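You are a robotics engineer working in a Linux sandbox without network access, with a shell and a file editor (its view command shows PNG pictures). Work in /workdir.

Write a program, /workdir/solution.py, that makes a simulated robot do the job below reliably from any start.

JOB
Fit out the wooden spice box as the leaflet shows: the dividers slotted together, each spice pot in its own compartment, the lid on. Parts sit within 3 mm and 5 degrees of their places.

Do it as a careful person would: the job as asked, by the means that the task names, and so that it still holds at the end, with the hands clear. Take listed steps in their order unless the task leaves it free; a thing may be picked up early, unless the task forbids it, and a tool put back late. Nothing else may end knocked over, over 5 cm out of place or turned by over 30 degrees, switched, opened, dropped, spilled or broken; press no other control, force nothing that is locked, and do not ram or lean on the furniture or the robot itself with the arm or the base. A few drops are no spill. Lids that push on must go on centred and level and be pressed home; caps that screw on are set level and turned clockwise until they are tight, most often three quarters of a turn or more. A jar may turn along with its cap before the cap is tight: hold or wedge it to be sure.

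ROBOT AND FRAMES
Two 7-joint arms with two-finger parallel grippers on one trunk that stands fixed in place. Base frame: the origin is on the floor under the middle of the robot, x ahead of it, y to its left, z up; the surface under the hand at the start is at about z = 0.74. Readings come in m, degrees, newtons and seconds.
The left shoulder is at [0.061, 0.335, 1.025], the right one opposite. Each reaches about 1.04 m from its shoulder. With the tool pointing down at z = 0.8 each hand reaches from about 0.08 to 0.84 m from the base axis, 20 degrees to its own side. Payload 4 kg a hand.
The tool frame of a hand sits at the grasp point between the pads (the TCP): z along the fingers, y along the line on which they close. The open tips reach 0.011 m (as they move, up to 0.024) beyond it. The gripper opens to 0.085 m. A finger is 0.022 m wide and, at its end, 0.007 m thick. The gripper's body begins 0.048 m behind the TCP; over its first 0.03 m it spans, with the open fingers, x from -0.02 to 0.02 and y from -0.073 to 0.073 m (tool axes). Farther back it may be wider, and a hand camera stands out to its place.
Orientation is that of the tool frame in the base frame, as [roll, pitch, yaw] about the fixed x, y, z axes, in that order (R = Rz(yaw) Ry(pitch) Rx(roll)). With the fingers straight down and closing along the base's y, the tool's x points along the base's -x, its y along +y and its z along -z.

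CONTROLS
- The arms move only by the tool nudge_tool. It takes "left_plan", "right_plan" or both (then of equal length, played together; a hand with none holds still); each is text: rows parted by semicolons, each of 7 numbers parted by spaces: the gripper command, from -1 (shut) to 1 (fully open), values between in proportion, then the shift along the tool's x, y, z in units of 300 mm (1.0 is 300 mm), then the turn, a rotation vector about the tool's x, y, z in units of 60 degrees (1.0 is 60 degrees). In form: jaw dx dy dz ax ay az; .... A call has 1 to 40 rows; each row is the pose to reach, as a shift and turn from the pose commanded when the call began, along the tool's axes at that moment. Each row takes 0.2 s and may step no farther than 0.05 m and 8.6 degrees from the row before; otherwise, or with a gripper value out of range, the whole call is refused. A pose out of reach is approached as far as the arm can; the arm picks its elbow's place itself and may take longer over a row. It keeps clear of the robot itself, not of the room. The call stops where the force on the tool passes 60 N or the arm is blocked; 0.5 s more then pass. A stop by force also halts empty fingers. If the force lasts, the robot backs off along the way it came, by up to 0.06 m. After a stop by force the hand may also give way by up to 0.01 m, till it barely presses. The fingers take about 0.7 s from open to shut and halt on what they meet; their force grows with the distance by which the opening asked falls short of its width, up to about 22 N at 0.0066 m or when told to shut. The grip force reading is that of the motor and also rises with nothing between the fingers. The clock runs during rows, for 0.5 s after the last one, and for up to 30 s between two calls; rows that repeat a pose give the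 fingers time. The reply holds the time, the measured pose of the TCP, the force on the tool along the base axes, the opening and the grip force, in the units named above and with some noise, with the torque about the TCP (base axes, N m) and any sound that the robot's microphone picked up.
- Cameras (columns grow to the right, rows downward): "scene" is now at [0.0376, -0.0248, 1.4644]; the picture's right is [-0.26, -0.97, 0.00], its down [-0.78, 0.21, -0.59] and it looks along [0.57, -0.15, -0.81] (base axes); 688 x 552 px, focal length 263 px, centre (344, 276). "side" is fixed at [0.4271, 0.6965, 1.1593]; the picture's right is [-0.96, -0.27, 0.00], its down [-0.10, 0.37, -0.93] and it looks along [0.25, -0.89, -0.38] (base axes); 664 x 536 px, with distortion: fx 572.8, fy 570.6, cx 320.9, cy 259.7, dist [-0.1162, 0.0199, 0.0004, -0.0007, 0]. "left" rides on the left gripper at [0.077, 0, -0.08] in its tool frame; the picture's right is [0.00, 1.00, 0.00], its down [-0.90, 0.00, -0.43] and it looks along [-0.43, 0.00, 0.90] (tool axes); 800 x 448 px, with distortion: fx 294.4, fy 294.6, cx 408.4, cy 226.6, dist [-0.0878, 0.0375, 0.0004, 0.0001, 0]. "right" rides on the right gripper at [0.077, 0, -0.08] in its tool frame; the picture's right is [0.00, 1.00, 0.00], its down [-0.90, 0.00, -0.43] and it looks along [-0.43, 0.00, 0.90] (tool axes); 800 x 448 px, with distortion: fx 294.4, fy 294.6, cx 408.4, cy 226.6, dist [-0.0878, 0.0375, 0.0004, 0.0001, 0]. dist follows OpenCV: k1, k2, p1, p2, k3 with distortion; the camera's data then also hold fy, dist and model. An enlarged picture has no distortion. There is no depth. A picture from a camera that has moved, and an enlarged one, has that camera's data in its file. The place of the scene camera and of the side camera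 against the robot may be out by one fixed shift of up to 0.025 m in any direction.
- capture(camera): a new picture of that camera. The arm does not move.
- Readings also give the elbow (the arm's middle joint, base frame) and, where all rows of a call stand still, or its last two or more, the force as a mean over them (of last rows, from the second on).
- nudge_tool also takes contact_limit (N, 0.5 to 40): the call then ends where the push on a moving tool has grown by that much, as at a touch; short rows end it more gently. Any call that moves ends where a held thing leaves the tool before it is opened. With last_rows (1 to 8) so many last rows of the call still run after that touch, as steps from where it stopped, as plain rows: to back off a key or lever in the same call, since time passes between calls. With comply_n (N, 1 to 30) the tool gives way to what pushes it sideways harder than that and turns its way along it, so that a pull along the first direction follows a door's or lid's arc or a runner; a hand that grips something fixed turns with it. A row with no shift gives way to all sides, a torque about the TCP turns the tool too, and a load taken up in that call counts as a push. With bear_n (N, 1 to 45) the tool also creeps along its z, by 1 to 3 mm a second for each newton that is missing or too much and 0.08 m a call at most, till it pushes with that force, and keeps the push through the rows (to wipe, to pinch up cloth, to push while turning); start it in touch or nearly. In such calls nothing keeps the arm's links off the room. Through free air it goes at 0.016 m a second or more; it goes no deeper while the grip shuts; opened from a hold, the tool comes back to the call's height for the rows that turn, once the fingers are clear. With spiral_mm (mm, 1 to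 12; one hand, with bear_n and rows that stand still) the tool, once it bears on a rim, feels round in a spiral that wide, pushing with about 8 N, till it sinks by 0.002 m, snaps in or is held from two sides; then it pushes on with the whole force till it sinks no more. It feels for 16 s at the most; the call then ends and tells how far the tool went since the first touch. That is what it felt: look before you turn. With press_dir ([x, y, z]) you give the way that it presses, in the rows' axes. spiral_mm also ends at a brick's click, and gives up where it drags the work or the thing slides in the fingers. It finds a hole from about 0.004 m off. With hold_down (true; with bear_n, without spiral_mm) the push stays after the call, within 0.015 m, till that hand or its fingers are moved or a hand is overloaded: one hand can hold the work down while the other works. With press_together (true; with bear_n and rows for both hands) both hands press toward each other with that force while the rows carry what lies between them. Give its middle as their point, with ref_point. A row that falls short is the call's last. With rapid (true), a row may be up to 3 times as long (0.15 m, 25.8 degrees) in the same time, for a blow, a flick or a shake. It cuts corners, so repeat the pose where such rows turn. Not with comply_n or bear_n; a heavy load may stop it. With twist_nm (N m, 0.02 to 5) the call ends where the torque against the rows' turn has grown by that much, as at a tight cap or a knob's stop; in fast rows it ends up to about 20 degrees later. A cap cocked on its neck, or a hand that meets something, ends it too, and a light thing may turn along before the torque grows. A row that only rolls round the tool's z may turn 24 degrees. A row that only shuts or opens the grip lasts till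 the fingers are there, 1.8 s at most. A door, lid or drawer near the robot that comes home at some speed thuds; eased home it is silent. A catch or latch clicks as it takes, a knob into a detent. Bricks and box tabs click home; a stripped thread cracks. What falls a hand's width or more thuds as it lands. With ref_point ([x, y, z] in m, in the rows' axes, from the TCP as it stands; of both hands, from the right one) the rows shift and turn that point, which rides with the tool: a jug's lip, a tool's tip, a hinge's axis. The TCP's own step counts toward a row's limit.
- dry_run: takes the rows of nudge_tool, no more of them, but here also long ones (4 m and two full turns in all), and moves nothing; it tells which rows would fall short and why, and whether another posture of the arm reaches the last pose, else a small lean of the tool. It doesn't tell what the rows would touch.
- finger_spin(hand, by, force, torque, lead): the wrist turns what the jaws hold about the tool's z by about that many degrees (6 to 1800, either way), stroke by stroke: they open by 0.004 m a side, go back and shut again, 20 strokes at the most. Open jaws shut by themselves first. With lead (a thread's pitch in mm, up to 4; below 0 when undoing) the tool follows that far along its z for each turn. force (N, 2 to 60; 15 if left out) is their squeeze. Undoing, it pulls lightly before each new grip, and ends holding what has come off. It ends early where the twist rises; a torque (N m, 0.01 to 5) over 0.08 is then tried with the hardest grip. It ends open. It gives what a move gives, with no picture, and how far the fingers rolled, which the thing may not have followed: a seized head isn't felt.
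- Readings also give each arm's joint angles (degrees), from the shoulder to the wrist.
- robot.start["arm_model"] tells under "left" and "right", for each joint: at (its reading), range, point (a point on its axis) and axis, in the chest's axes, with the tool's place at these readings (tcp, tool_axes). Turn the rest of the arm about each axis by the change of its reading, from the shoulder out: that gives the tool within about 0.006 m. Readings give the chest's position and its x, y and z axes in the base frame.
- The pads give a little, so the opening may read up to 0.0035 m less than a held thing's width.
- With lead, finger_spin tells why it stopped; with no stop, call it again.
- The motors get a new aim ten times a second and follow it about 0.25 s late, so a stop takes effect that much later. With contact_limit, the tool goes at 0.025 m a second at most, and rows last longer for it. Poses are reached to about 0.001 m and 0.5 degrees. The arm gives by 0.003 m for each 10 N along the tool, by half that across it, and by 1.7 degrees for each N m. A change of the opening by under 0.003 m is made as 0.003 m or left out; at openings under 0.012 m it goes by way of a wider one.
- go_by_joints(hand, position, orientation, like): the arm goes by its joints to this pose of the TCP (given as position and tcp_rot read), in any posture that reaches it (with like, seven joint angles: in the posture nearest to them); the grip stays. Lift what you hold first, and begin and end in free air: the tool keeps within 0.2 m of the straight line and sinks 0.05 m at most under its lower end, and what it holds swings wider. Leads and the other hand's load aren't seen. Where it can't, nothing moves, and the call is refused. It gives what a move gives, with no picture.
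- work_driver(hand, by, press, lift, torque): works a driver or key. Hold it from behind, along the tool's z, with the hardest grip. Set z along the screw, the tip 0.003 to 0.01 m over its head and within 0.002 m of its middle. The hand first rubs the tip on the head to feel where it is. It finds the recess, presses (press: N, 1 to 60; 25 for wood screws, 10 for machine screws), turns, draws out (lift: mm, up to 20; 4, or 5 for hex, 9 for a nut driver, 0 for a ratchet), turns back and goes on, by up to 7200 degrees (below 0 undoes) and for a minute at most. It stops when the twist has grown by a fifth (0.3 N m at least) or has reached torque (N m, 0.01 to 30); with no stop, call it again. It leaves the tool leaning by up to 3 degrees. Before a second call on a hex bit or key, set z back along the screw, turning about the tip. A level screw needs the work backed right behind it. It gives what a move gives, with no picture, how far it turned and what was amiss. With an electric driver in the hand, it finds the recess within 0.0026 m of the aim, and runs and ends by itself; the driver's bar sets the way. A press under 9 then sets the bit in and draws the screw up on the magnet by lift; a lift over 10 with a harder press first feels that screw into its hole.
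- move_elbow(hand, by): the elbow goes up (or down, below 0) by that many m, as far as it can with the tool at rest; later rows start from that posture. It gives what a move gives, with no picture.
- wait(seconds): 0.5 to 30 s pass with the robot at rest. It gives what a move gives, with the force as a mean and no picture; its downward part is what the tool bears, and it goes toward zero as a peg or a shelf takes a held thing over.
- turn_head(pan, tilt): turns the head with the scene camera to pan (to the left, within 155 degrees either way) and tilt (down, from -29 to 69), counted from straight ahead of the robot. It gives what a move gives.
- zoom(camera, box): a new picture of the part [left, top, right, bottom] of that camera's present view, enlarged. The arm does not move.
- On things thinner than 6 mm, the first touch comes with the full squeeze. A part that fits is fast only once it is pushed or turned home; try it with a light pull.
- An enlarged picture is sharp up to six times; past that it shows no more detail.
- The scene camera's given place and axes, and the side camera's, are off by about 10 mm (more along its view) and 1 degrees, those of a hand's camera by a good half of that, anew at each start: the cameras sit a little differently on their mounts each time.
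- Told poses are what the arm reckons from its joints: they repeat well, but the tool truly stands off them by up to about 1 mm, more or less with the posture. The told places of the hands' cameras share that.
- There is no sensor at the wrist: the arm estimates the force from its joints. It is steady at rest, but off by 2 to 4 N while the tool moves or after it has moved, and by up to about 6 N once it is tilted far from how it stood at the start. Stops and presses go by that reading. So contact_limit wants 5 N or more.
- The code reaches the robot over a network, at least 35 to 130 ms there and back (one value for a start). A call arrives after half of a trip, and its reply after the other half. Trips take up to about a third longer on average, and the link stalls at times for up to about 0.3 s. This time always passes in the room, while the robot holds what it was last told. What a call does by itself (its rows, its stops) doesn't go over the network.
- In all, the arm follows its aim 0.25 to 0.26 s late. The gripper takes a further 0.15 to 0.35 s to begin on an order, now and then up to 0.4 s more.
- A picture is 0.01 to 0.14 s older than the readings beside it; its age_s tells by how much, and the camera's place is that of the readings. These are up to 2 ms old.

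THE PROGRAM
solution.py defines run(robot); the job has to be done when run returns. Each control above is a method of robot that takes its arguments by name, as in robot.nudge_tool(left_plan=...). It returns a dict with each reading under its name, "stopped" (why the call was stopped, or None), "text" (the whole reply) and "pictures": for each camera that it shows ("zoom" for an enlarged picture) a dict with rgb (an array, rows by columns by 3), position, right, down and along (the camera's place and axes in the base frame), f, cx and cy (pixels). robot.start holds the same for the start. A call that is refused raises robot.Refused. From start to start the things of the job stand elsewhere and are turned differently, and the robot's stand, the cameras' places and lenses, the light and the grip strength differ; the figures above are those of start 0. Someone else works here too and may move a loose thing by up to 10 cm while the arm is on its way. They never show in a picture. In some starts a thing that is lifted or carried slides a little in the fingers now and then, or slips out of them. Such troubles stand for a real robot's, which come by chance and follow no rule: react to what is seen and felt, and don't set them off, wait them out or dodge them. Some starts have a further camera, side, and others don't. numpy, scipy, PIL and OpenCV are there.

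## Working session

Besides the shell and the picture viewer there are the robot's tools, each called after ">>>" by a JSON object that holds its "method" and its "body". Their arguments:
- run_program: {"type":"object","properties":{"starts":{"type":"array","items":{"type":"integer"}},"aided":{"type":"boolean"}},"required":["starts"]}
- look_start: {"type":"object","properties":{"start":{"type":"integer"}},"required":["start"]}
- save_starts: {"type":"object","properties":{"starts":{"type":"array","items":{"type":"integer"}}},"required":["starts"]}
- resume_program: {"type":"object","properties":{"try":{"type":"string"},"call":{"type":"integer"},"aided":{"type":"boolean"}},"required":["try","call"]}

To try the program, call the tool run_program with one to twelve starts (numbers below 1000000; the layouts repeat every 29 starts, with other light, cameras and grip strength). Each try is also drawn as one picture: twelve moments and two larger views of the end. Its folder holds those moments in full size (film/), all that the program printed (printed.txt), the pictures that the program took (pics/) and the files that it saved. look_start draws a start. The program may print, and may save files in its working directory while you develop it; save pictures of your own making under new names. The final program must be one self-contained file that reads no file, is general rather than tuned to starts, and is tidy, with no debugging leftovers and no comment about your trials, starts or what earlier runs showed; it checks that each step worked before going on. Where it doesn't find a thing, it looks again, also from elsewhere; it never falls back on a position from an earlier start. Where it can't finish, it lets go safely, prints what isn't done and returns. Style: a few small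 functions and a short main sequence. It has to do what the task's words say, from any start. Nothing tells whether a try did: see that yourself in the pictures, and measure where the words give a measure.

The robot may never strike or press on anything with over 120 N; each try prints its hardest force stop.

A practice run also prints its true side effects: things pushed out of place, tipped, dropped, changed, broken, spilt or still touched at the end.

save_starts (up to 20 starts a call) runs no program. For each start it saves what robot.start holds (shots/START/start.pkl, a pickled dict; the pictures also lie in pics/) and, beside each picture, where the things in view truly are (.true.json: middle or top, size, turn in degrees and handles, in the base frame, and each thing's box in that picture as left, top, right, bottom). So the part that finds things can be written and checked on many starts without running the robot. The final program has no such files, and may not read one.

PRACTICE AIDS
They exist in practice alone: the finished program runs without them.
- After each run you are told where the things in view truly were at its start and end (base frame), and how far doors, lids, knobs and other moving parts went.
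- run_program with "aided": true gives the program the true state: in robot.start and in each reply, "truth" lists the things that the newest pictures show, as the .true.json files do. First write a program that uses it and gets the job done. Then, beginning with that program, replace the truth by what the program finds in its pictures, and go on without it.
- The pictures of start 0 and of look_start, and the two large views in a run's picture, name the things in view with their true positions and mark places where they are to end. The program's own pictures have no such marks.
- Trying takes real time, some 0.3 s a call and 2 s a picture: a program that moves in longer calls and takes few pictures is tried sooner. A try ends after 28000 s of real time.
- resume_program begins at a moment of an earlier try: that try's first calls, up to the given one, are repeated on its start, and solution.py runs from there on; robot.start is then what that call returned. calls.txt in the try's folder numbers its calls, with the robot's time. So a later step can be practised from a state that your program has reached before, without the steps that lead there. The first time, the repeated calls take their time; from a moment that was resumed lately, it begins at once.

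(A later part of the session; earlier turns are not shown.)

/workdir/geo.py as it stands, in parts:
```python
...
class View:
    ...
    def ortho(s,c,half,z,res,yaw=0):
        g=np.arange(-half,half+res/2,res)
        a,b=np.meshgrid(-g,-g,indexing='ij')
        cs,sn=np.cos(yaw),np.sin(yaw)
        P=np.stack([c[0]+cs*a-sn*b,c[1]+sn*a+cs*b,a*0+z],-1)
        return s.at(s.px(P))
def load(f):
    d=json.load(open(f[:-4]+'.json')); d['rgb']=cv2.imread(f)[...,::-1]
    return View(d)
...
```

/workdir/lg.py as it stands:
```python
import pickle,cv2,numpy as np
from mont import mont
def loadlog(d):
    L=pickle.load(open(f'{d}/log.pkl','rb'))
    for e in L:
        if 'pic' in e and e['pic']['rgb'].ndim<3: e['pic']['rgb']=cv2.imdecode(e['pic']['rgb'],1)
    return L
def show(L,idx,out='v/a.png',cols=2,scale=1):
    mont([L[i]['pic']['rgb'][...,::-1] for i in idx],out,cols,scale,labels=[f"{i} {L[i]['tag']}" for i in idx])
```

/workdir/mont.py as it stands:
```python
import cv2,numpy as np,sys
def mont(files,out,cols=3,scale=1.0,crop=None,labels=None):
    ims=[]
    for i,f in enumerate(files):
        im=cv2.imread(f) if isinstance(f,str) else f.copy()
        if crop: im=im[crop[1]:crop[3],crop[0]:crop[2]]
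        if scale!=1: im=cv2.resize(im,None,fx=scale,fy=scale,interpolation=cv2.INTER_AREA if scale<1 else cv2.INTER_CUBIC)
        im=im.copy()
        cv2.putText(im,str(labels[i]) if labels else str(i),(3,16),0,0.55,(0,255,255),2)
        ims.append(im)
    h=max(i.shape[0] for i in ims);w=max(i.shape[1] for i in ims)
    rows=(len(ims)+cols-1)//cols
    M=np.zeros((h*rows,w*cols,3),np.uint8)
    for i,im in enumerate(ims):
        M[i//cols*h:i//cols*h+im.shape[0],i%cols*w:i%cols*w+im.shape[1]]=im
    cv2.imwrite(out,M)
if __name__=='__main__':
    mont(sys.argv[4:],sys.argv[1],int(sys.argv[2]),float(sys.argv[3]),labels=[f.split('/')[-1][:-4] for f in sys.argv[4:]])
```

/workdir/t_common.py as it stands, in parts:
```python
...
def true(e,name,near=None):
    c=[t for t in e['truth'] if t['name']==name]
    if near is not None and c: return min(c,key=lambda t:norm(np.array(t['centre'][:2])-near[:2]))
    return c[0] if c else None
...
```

View /workdir/start0/pics/000_scene.png

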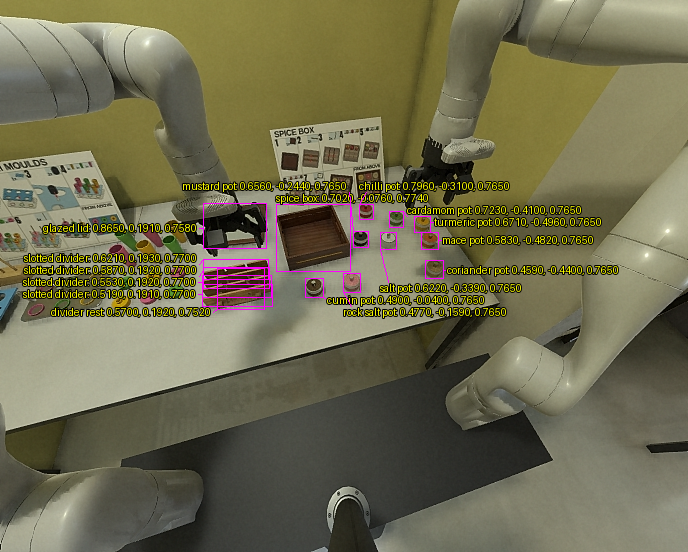

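```bash
cd /workdir && ls runs runs/007_start2 runs/007_start2/film v | head -120; python3 - <<'E'
from lg import *
L=loadlog('runs/007_start2')
for i,e in enumerate(L):
    if 'pic' in e: print(i,e['tag'],end='; ')
E
```

```text
runs:
002_start1
004_start0
005_start0
006_start0
007_start15
007_start17
007_start2
007_start22
007_start23
007_start25
007_start4
007_start9
008_start2
008_start23

runs/007_start2:
calls.txt
film
film.png
log.pkl
pics
printed.txt
solution.py

runs/007_start2/film:
00_0s.png
01_18s.png
02_43s.png
03_61s.png
04_85s.png
05_101s.png
06_133s.png
07_158s.png
08_203s.png
09_239s.png
10_300s.png
11_346s.png

v:
a.png
b.png
m1.png
m2.png
2 survey; 7 survey; 9 cal; 11 cal; 13 cal; 15 div_over; 17 div_near; 20 div_grip; 23 div_hover; 24 div_hoverz; 26 div_low; 28 div_in; 31 div_done; 33 div_over; 35 div_near; 38 div_grip; 41 div_hover; 42 div_hoverz; 44 div_low; 46 div_in; 49 div_done; 51 div_over; 53 div_near; 56 div_grip; 59 div_hover; 60 div_hoverz; 62 div_low; 64 div_in; 67 div_done; 69 div_over; 71 div_near; 74 div_grip; 77 div_hover; 78 div_hoverz; 80 div_low; 82 div_in; 85 div_done; 88 cal; 90 cal; 92 cal; 94 pot_over; 98 pot_grip; 101 pot_hover; 102 pot_hoverz; 107 pot_done; 109 pot_over; 113 pot_grip; 116 pot_hover; 117 pot_hoverz; 122 pot_done; 124 pot_over; 128 pot_grip; 131 pot_hover; 132 pot_hoverz; 137 pot_done; 139 pot_over; 143 pot_grip; 146 pot_hover; 147 pot_hoverz; 152 pot_done; 154 pot_over; 158 pot_grip; 161 pot_hover; 162 pot_hoverz; 164 pot_over; 168 pot_grip; 171 pot_hover; 172 pot_hoverz; 177 pot_done; 179 pot_over; 183 pot_grip; 186 pot_hover; 187 pot_hoverz; 192 pot_done; 194 pot_over; 198 pot_grip; 201 pot_hover; 202 pot_hoverz; 207 pot_done; 209 pot_over; 213 pot_grip; 216 pot_hover; 217 pot_hoverz; 222 pot_done; 225 lid_over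; 227 lid_near; 230 lid_grip; 233 lid_hover; 235 lid_low; 239 lid_done; 
```

```bash
cd /workdir && python3 - <<'E'
from lg import *
L=loadlog('runs/007_start2')
show(L,[15,17,20,23,24,26,77,82],'v/a.png',2,0.9)
show(L,[94,98,101,107,225,230,233,239],'v/b.png',2,0.9)
E
```

```text
(no output)
```

View /workdir/v/a.png

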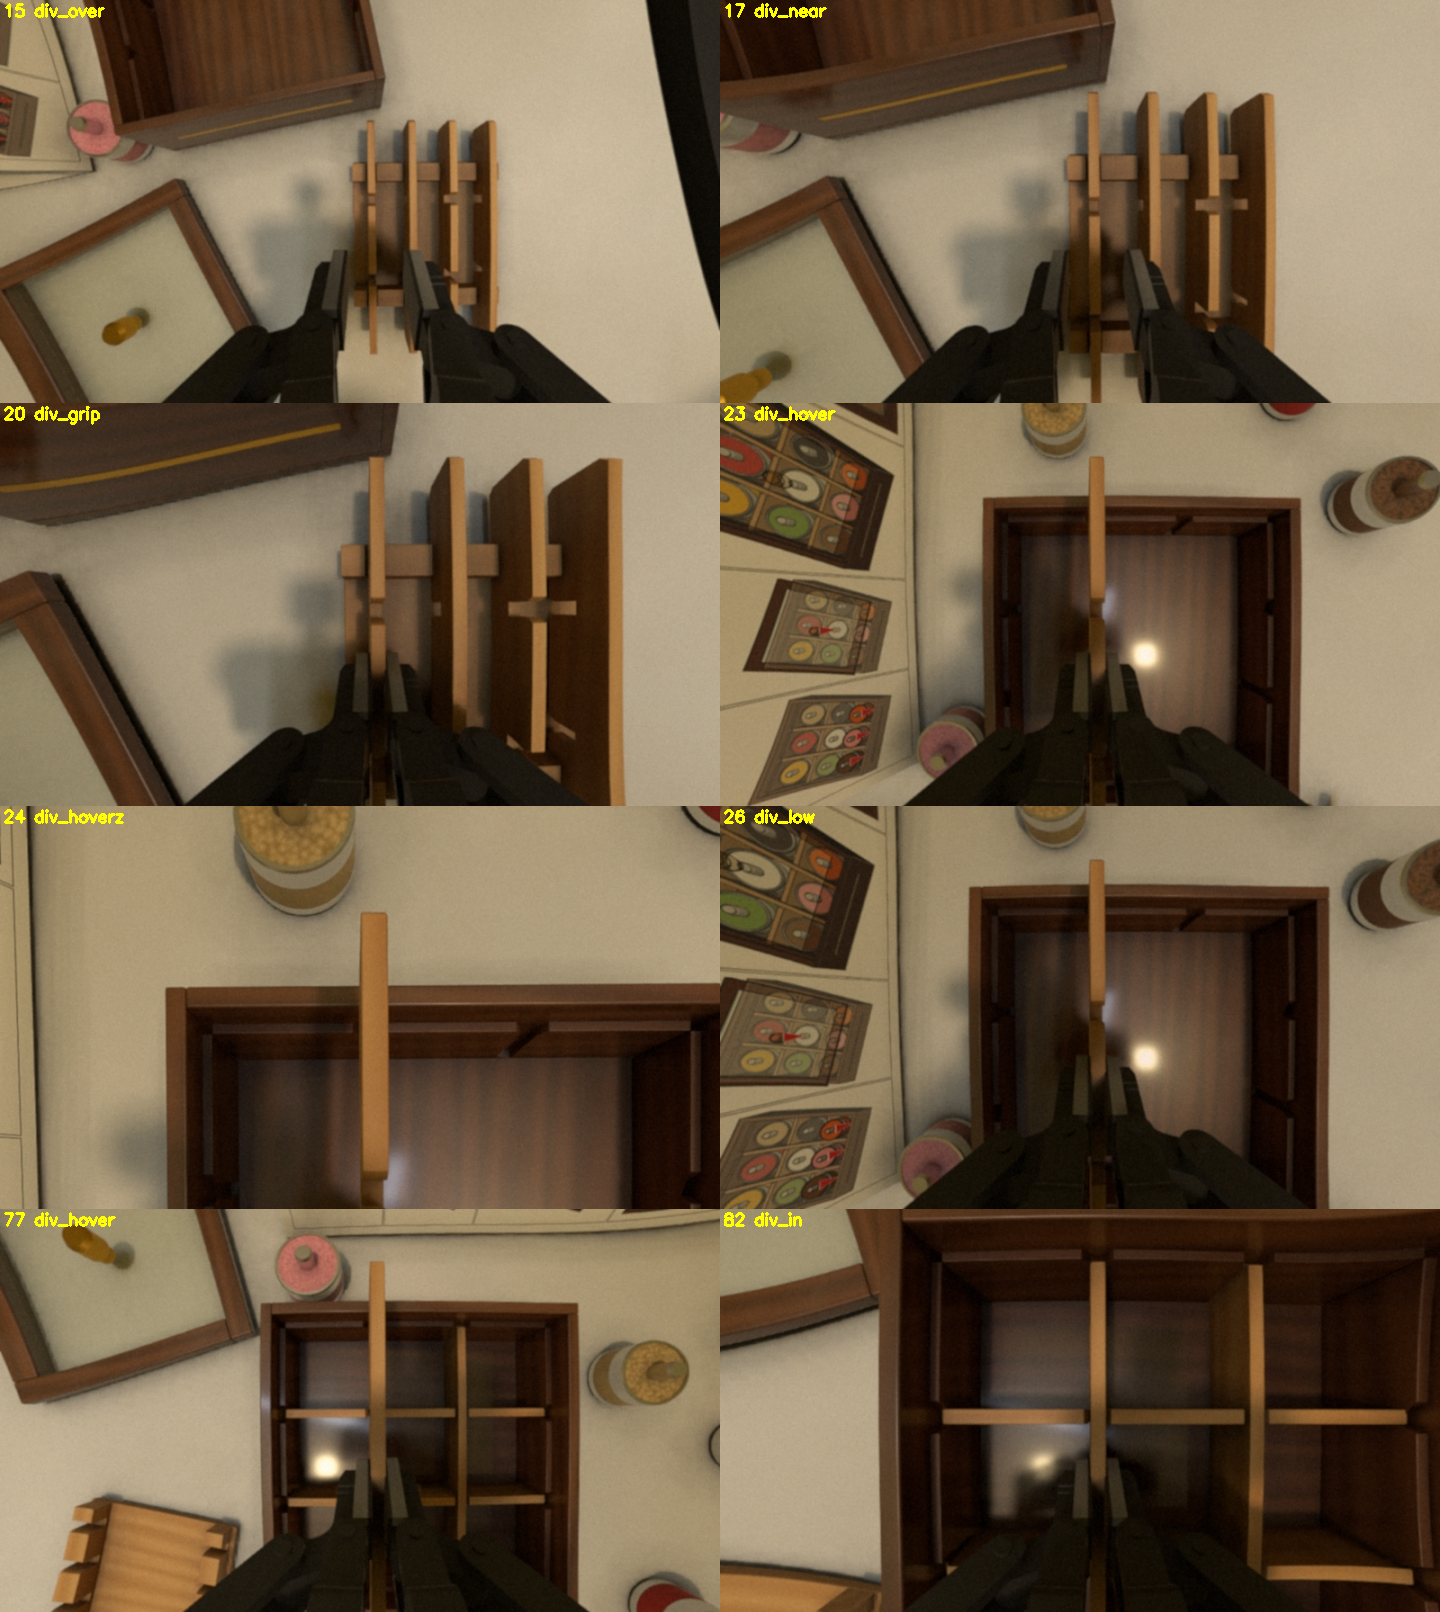

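View /workdir/v/b.png

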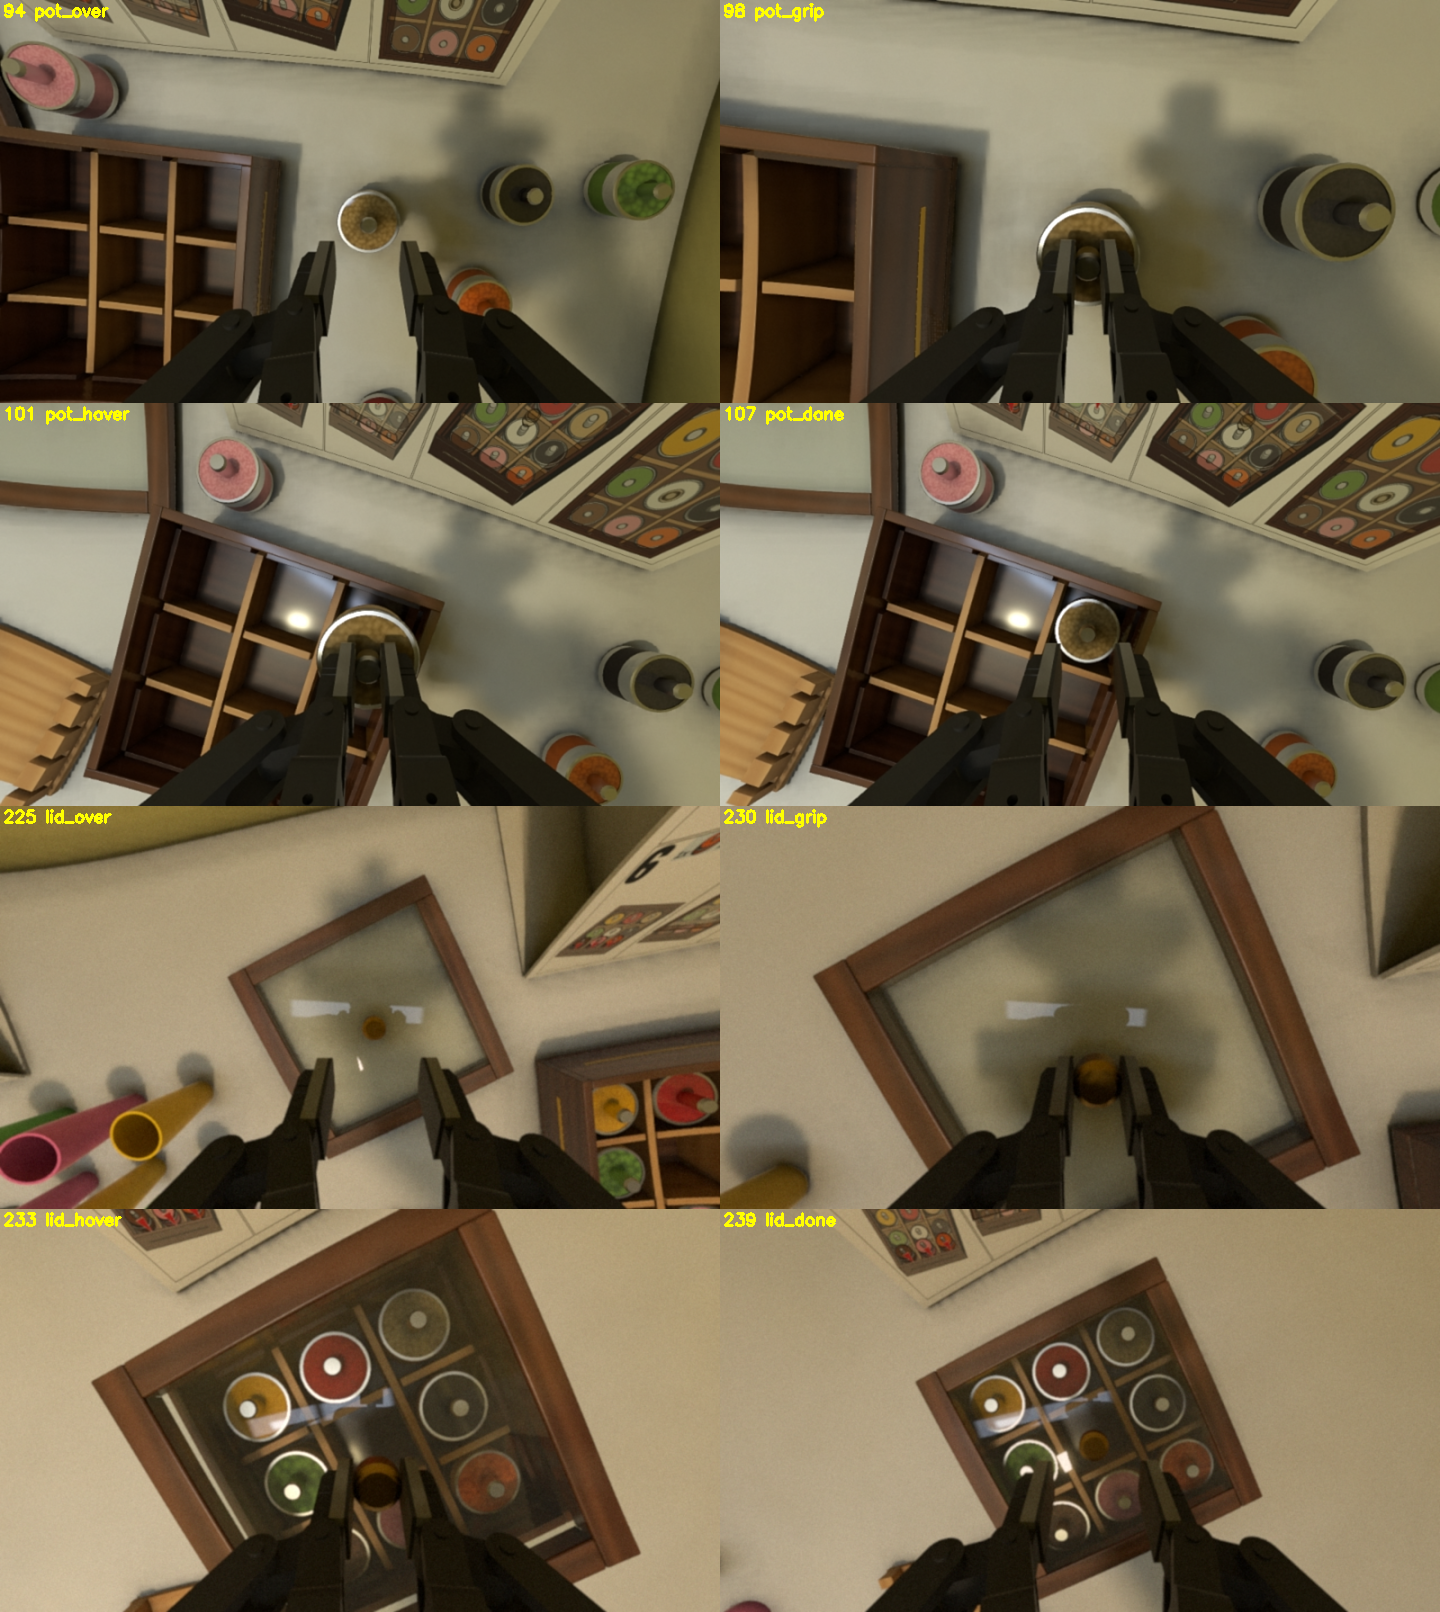

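```bash
cd /workdir && cat geo.py | head -40; python3 - <<'E'
import json,glob,pickle,collections
import numpy as np
S=pickle.load(open('shots/2/start.pkl','rb'))
p=S['pictures']['left'];print({k:v for k,v in p.items() if k!='rgb'})
names=collections.defaultdict(list)
for s in range(29):
    T={}
    for f in glob.glob(f'shots/{s}/pics/*.true.json'):
        d=json.load(open(f)); d=d if isinstance(d,list) else d.get('things',d)
        for t in d: T[t['name'],tuple(t['centre'])]=t
    for t in T.values(): names[t['name']].append(t)
for n,ts in names.items():
    c=np.array([t['centre'] for t in ts]);print(n,len(ts),c.min(0),c.max(0),ts[0]['size'],ts[0].get('foot_top_z'))
E
```

```text
import json, numpy as np, cv2
from scipy.spatial.transform import Rotation as Rot
from scipy.optimize import least_squares
from scipy import ndimage as ndi

class View:
    def __init__(s, pic):
        s.rgb=pic['rgb'].astype(np.float32)
        A=np.column_stack([pic['right'],pic['down'],pic['along']])
        s.R0=Rot.from_matrix(A).as_matrix(); s.p0=np.array(pic['position'],float)
        s.f=np.array([pic['f'],pic.get('fy',pic['f'])]); s.c=np.array([pic['cx'],pic['cy']])-0.5
        s.dist=pic.get('dist')
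        s.fix(np.zeros(6))
    def fix(s,e):
        s.p=s.p0+s.R0@e[:3]; s.R=s.R0@Rot.from_rotvec(e[3:6]).as_matrix()
    def px(s,P):
        q=(P-s.p)@s.R
        n=q[...,:2]/np.maximum(q[...,2:],1e-3)
        if s.dist is not None:
            k1,k2,p1,p2,_=s.dist
            x,y=n[...,0],n[...,1]; r=x*x+y*y; g=1+k1*r+k2*r*r
            n=np.stack([x*g+2*p1*x*y+p2*(r+2*x*x), y*g+p1*(r+2*y*y)+2*p2*x*y],-1)
        return n*s.f+s.c
    def at(s,uv,img=None):
        img=s.rgb if img is None else img
        sh=uv.shape[:-1]
        m=uv.reshape(sh[0],-1,2).astype(np.float32)
        return cv2.remap(img,m,None,cv2.INTER_LINEAR).reshape(sh+img.shape[2:])
    def ortho(s,c,half,z,res,yaw=0):
        g=np.arange(-half,half+res/2,res)
        a,b=np.meshgrid(-g,-g,indexing='ij')
        cs,sn=np.cos(yaw),np.sin(yaw)
        P=np.stack([c[0]+cs*a-sn*b,c[1]+sn*a+cs*b,a*0+z],-1)
        return s.at(s.px(P))
def load(f):
    d=json.load(open(f[:-4]+'.json')); d['rgb']=cv2.imread(f)[...,::-1]
    return View(d)
def save(f,im,gain=1,gamma=1):
    cv2.imwrite(f,np.clip((np.maximum(im,0)*gain/255)**gamma*255,0,255).astype(np.uint8)[...,::-1])
{'position': array([0.3818, 0.0457, 1.0803]), 'right': array([-2.2e-03,  1.0e+00,  5.0e-04]), 'down': array([0.9023, 0.0017, 0.4312]), 'along': array([ 0.4312,  0.0014, -0.9023]), 'f': 294.4, 'cx': 408.4, 'cy': 226.6, 'fy': 294.6, 'dist': array([-0.0878,  0.0375,  0.0004,  0.0001,  0.    ]), 'model': 'radial', 'age_s': 0.031}
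spice box 29 [ 0.519 -0.086  0.774] [0.707 0.044 0.774] [0.216, 0.216, 0.068] [0.74, 0.808]
slotted divider 116 [0.355 0.153 0.77 ] [0.691 0.348 0.77 ] [0.199, 0.006, 0.038] [0.751, 0.789]
turmeric pot 29 [ 0.304 -0.518  0.765] [ 0.801 -0.076  0.765] [0.053, 0.053, 0.051] [0.74, 0.791]
chilli pot 29 [ 0.31  -0.469  0.765] [ 0.915 -0.114  0.765] [0.053, 0.053, 0.051] [0.74, 0.791]
coriander pot 29 [ 0.358 -0.493  0.765] [0.794 0.095 0.765] [0.053, 0.053, 0.051] [0.74, 0.791]
cardamom pot 29 [ 0.348 -0.51   0.765] [ 0.812 -0.161  0.765] [0.053, 0.053, 0.051] [0.74, 0.791]
salt pot 29 [ 0.358 -0.476  0.765] [ 0.785 -0.124  0.765] [0.053, 0.053, 0.051] [0.74, 0.791]
mustard pot 29 [ 0.368 -0.414  0.765] [0.801 0.082 0.765] [0.053, 0.053, 0.051] [0.74, 0.791]
cumin pot 29 [ 0.331 -0.475  0.765] [0.873 0.073 0.765] [0.053, 0.053, 0.051] [0.74, 0.791]
rock salt pot 29 [ 0.376 -0.455  0.765] [0.797 0.004 0.765] [0.053, 0.053, 0.051] [0.74, 0.791]
mace pot 29 [ 0.364 -0.482  0.765] [0.883 0.081 0.765] [0.053, 0.053, 0.051] [0.74, 0.791]
glazed lid 29 [0.759 0.191 0.758] [0.913 0.339 0.758] [0.216, 0.216, 0.036] [0.74, 0.776]
divider rest 29 [0.406 0.164 0.752] [0.645 0.326 0.752] [0.14, 0.136, 0.024] [0.74, 0.764]
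```

```bash
cd /workdir && python3 - <<'E'
from geo import *
from mont import mont
import glob
ims=[]
for s in range(29):
    f=glob.glob(f'shots/{s}/pics/*scene.png')[0];v=load(f)
    im=v.ortho([.68,.25],.42,.75,.003)
    ims.append(np.clip(im*1.2,0,255).astype(np.uint8)[...,::-1])
mont(ims,'v/a.png',6,0.9)
E
```

```text
(no output)
```

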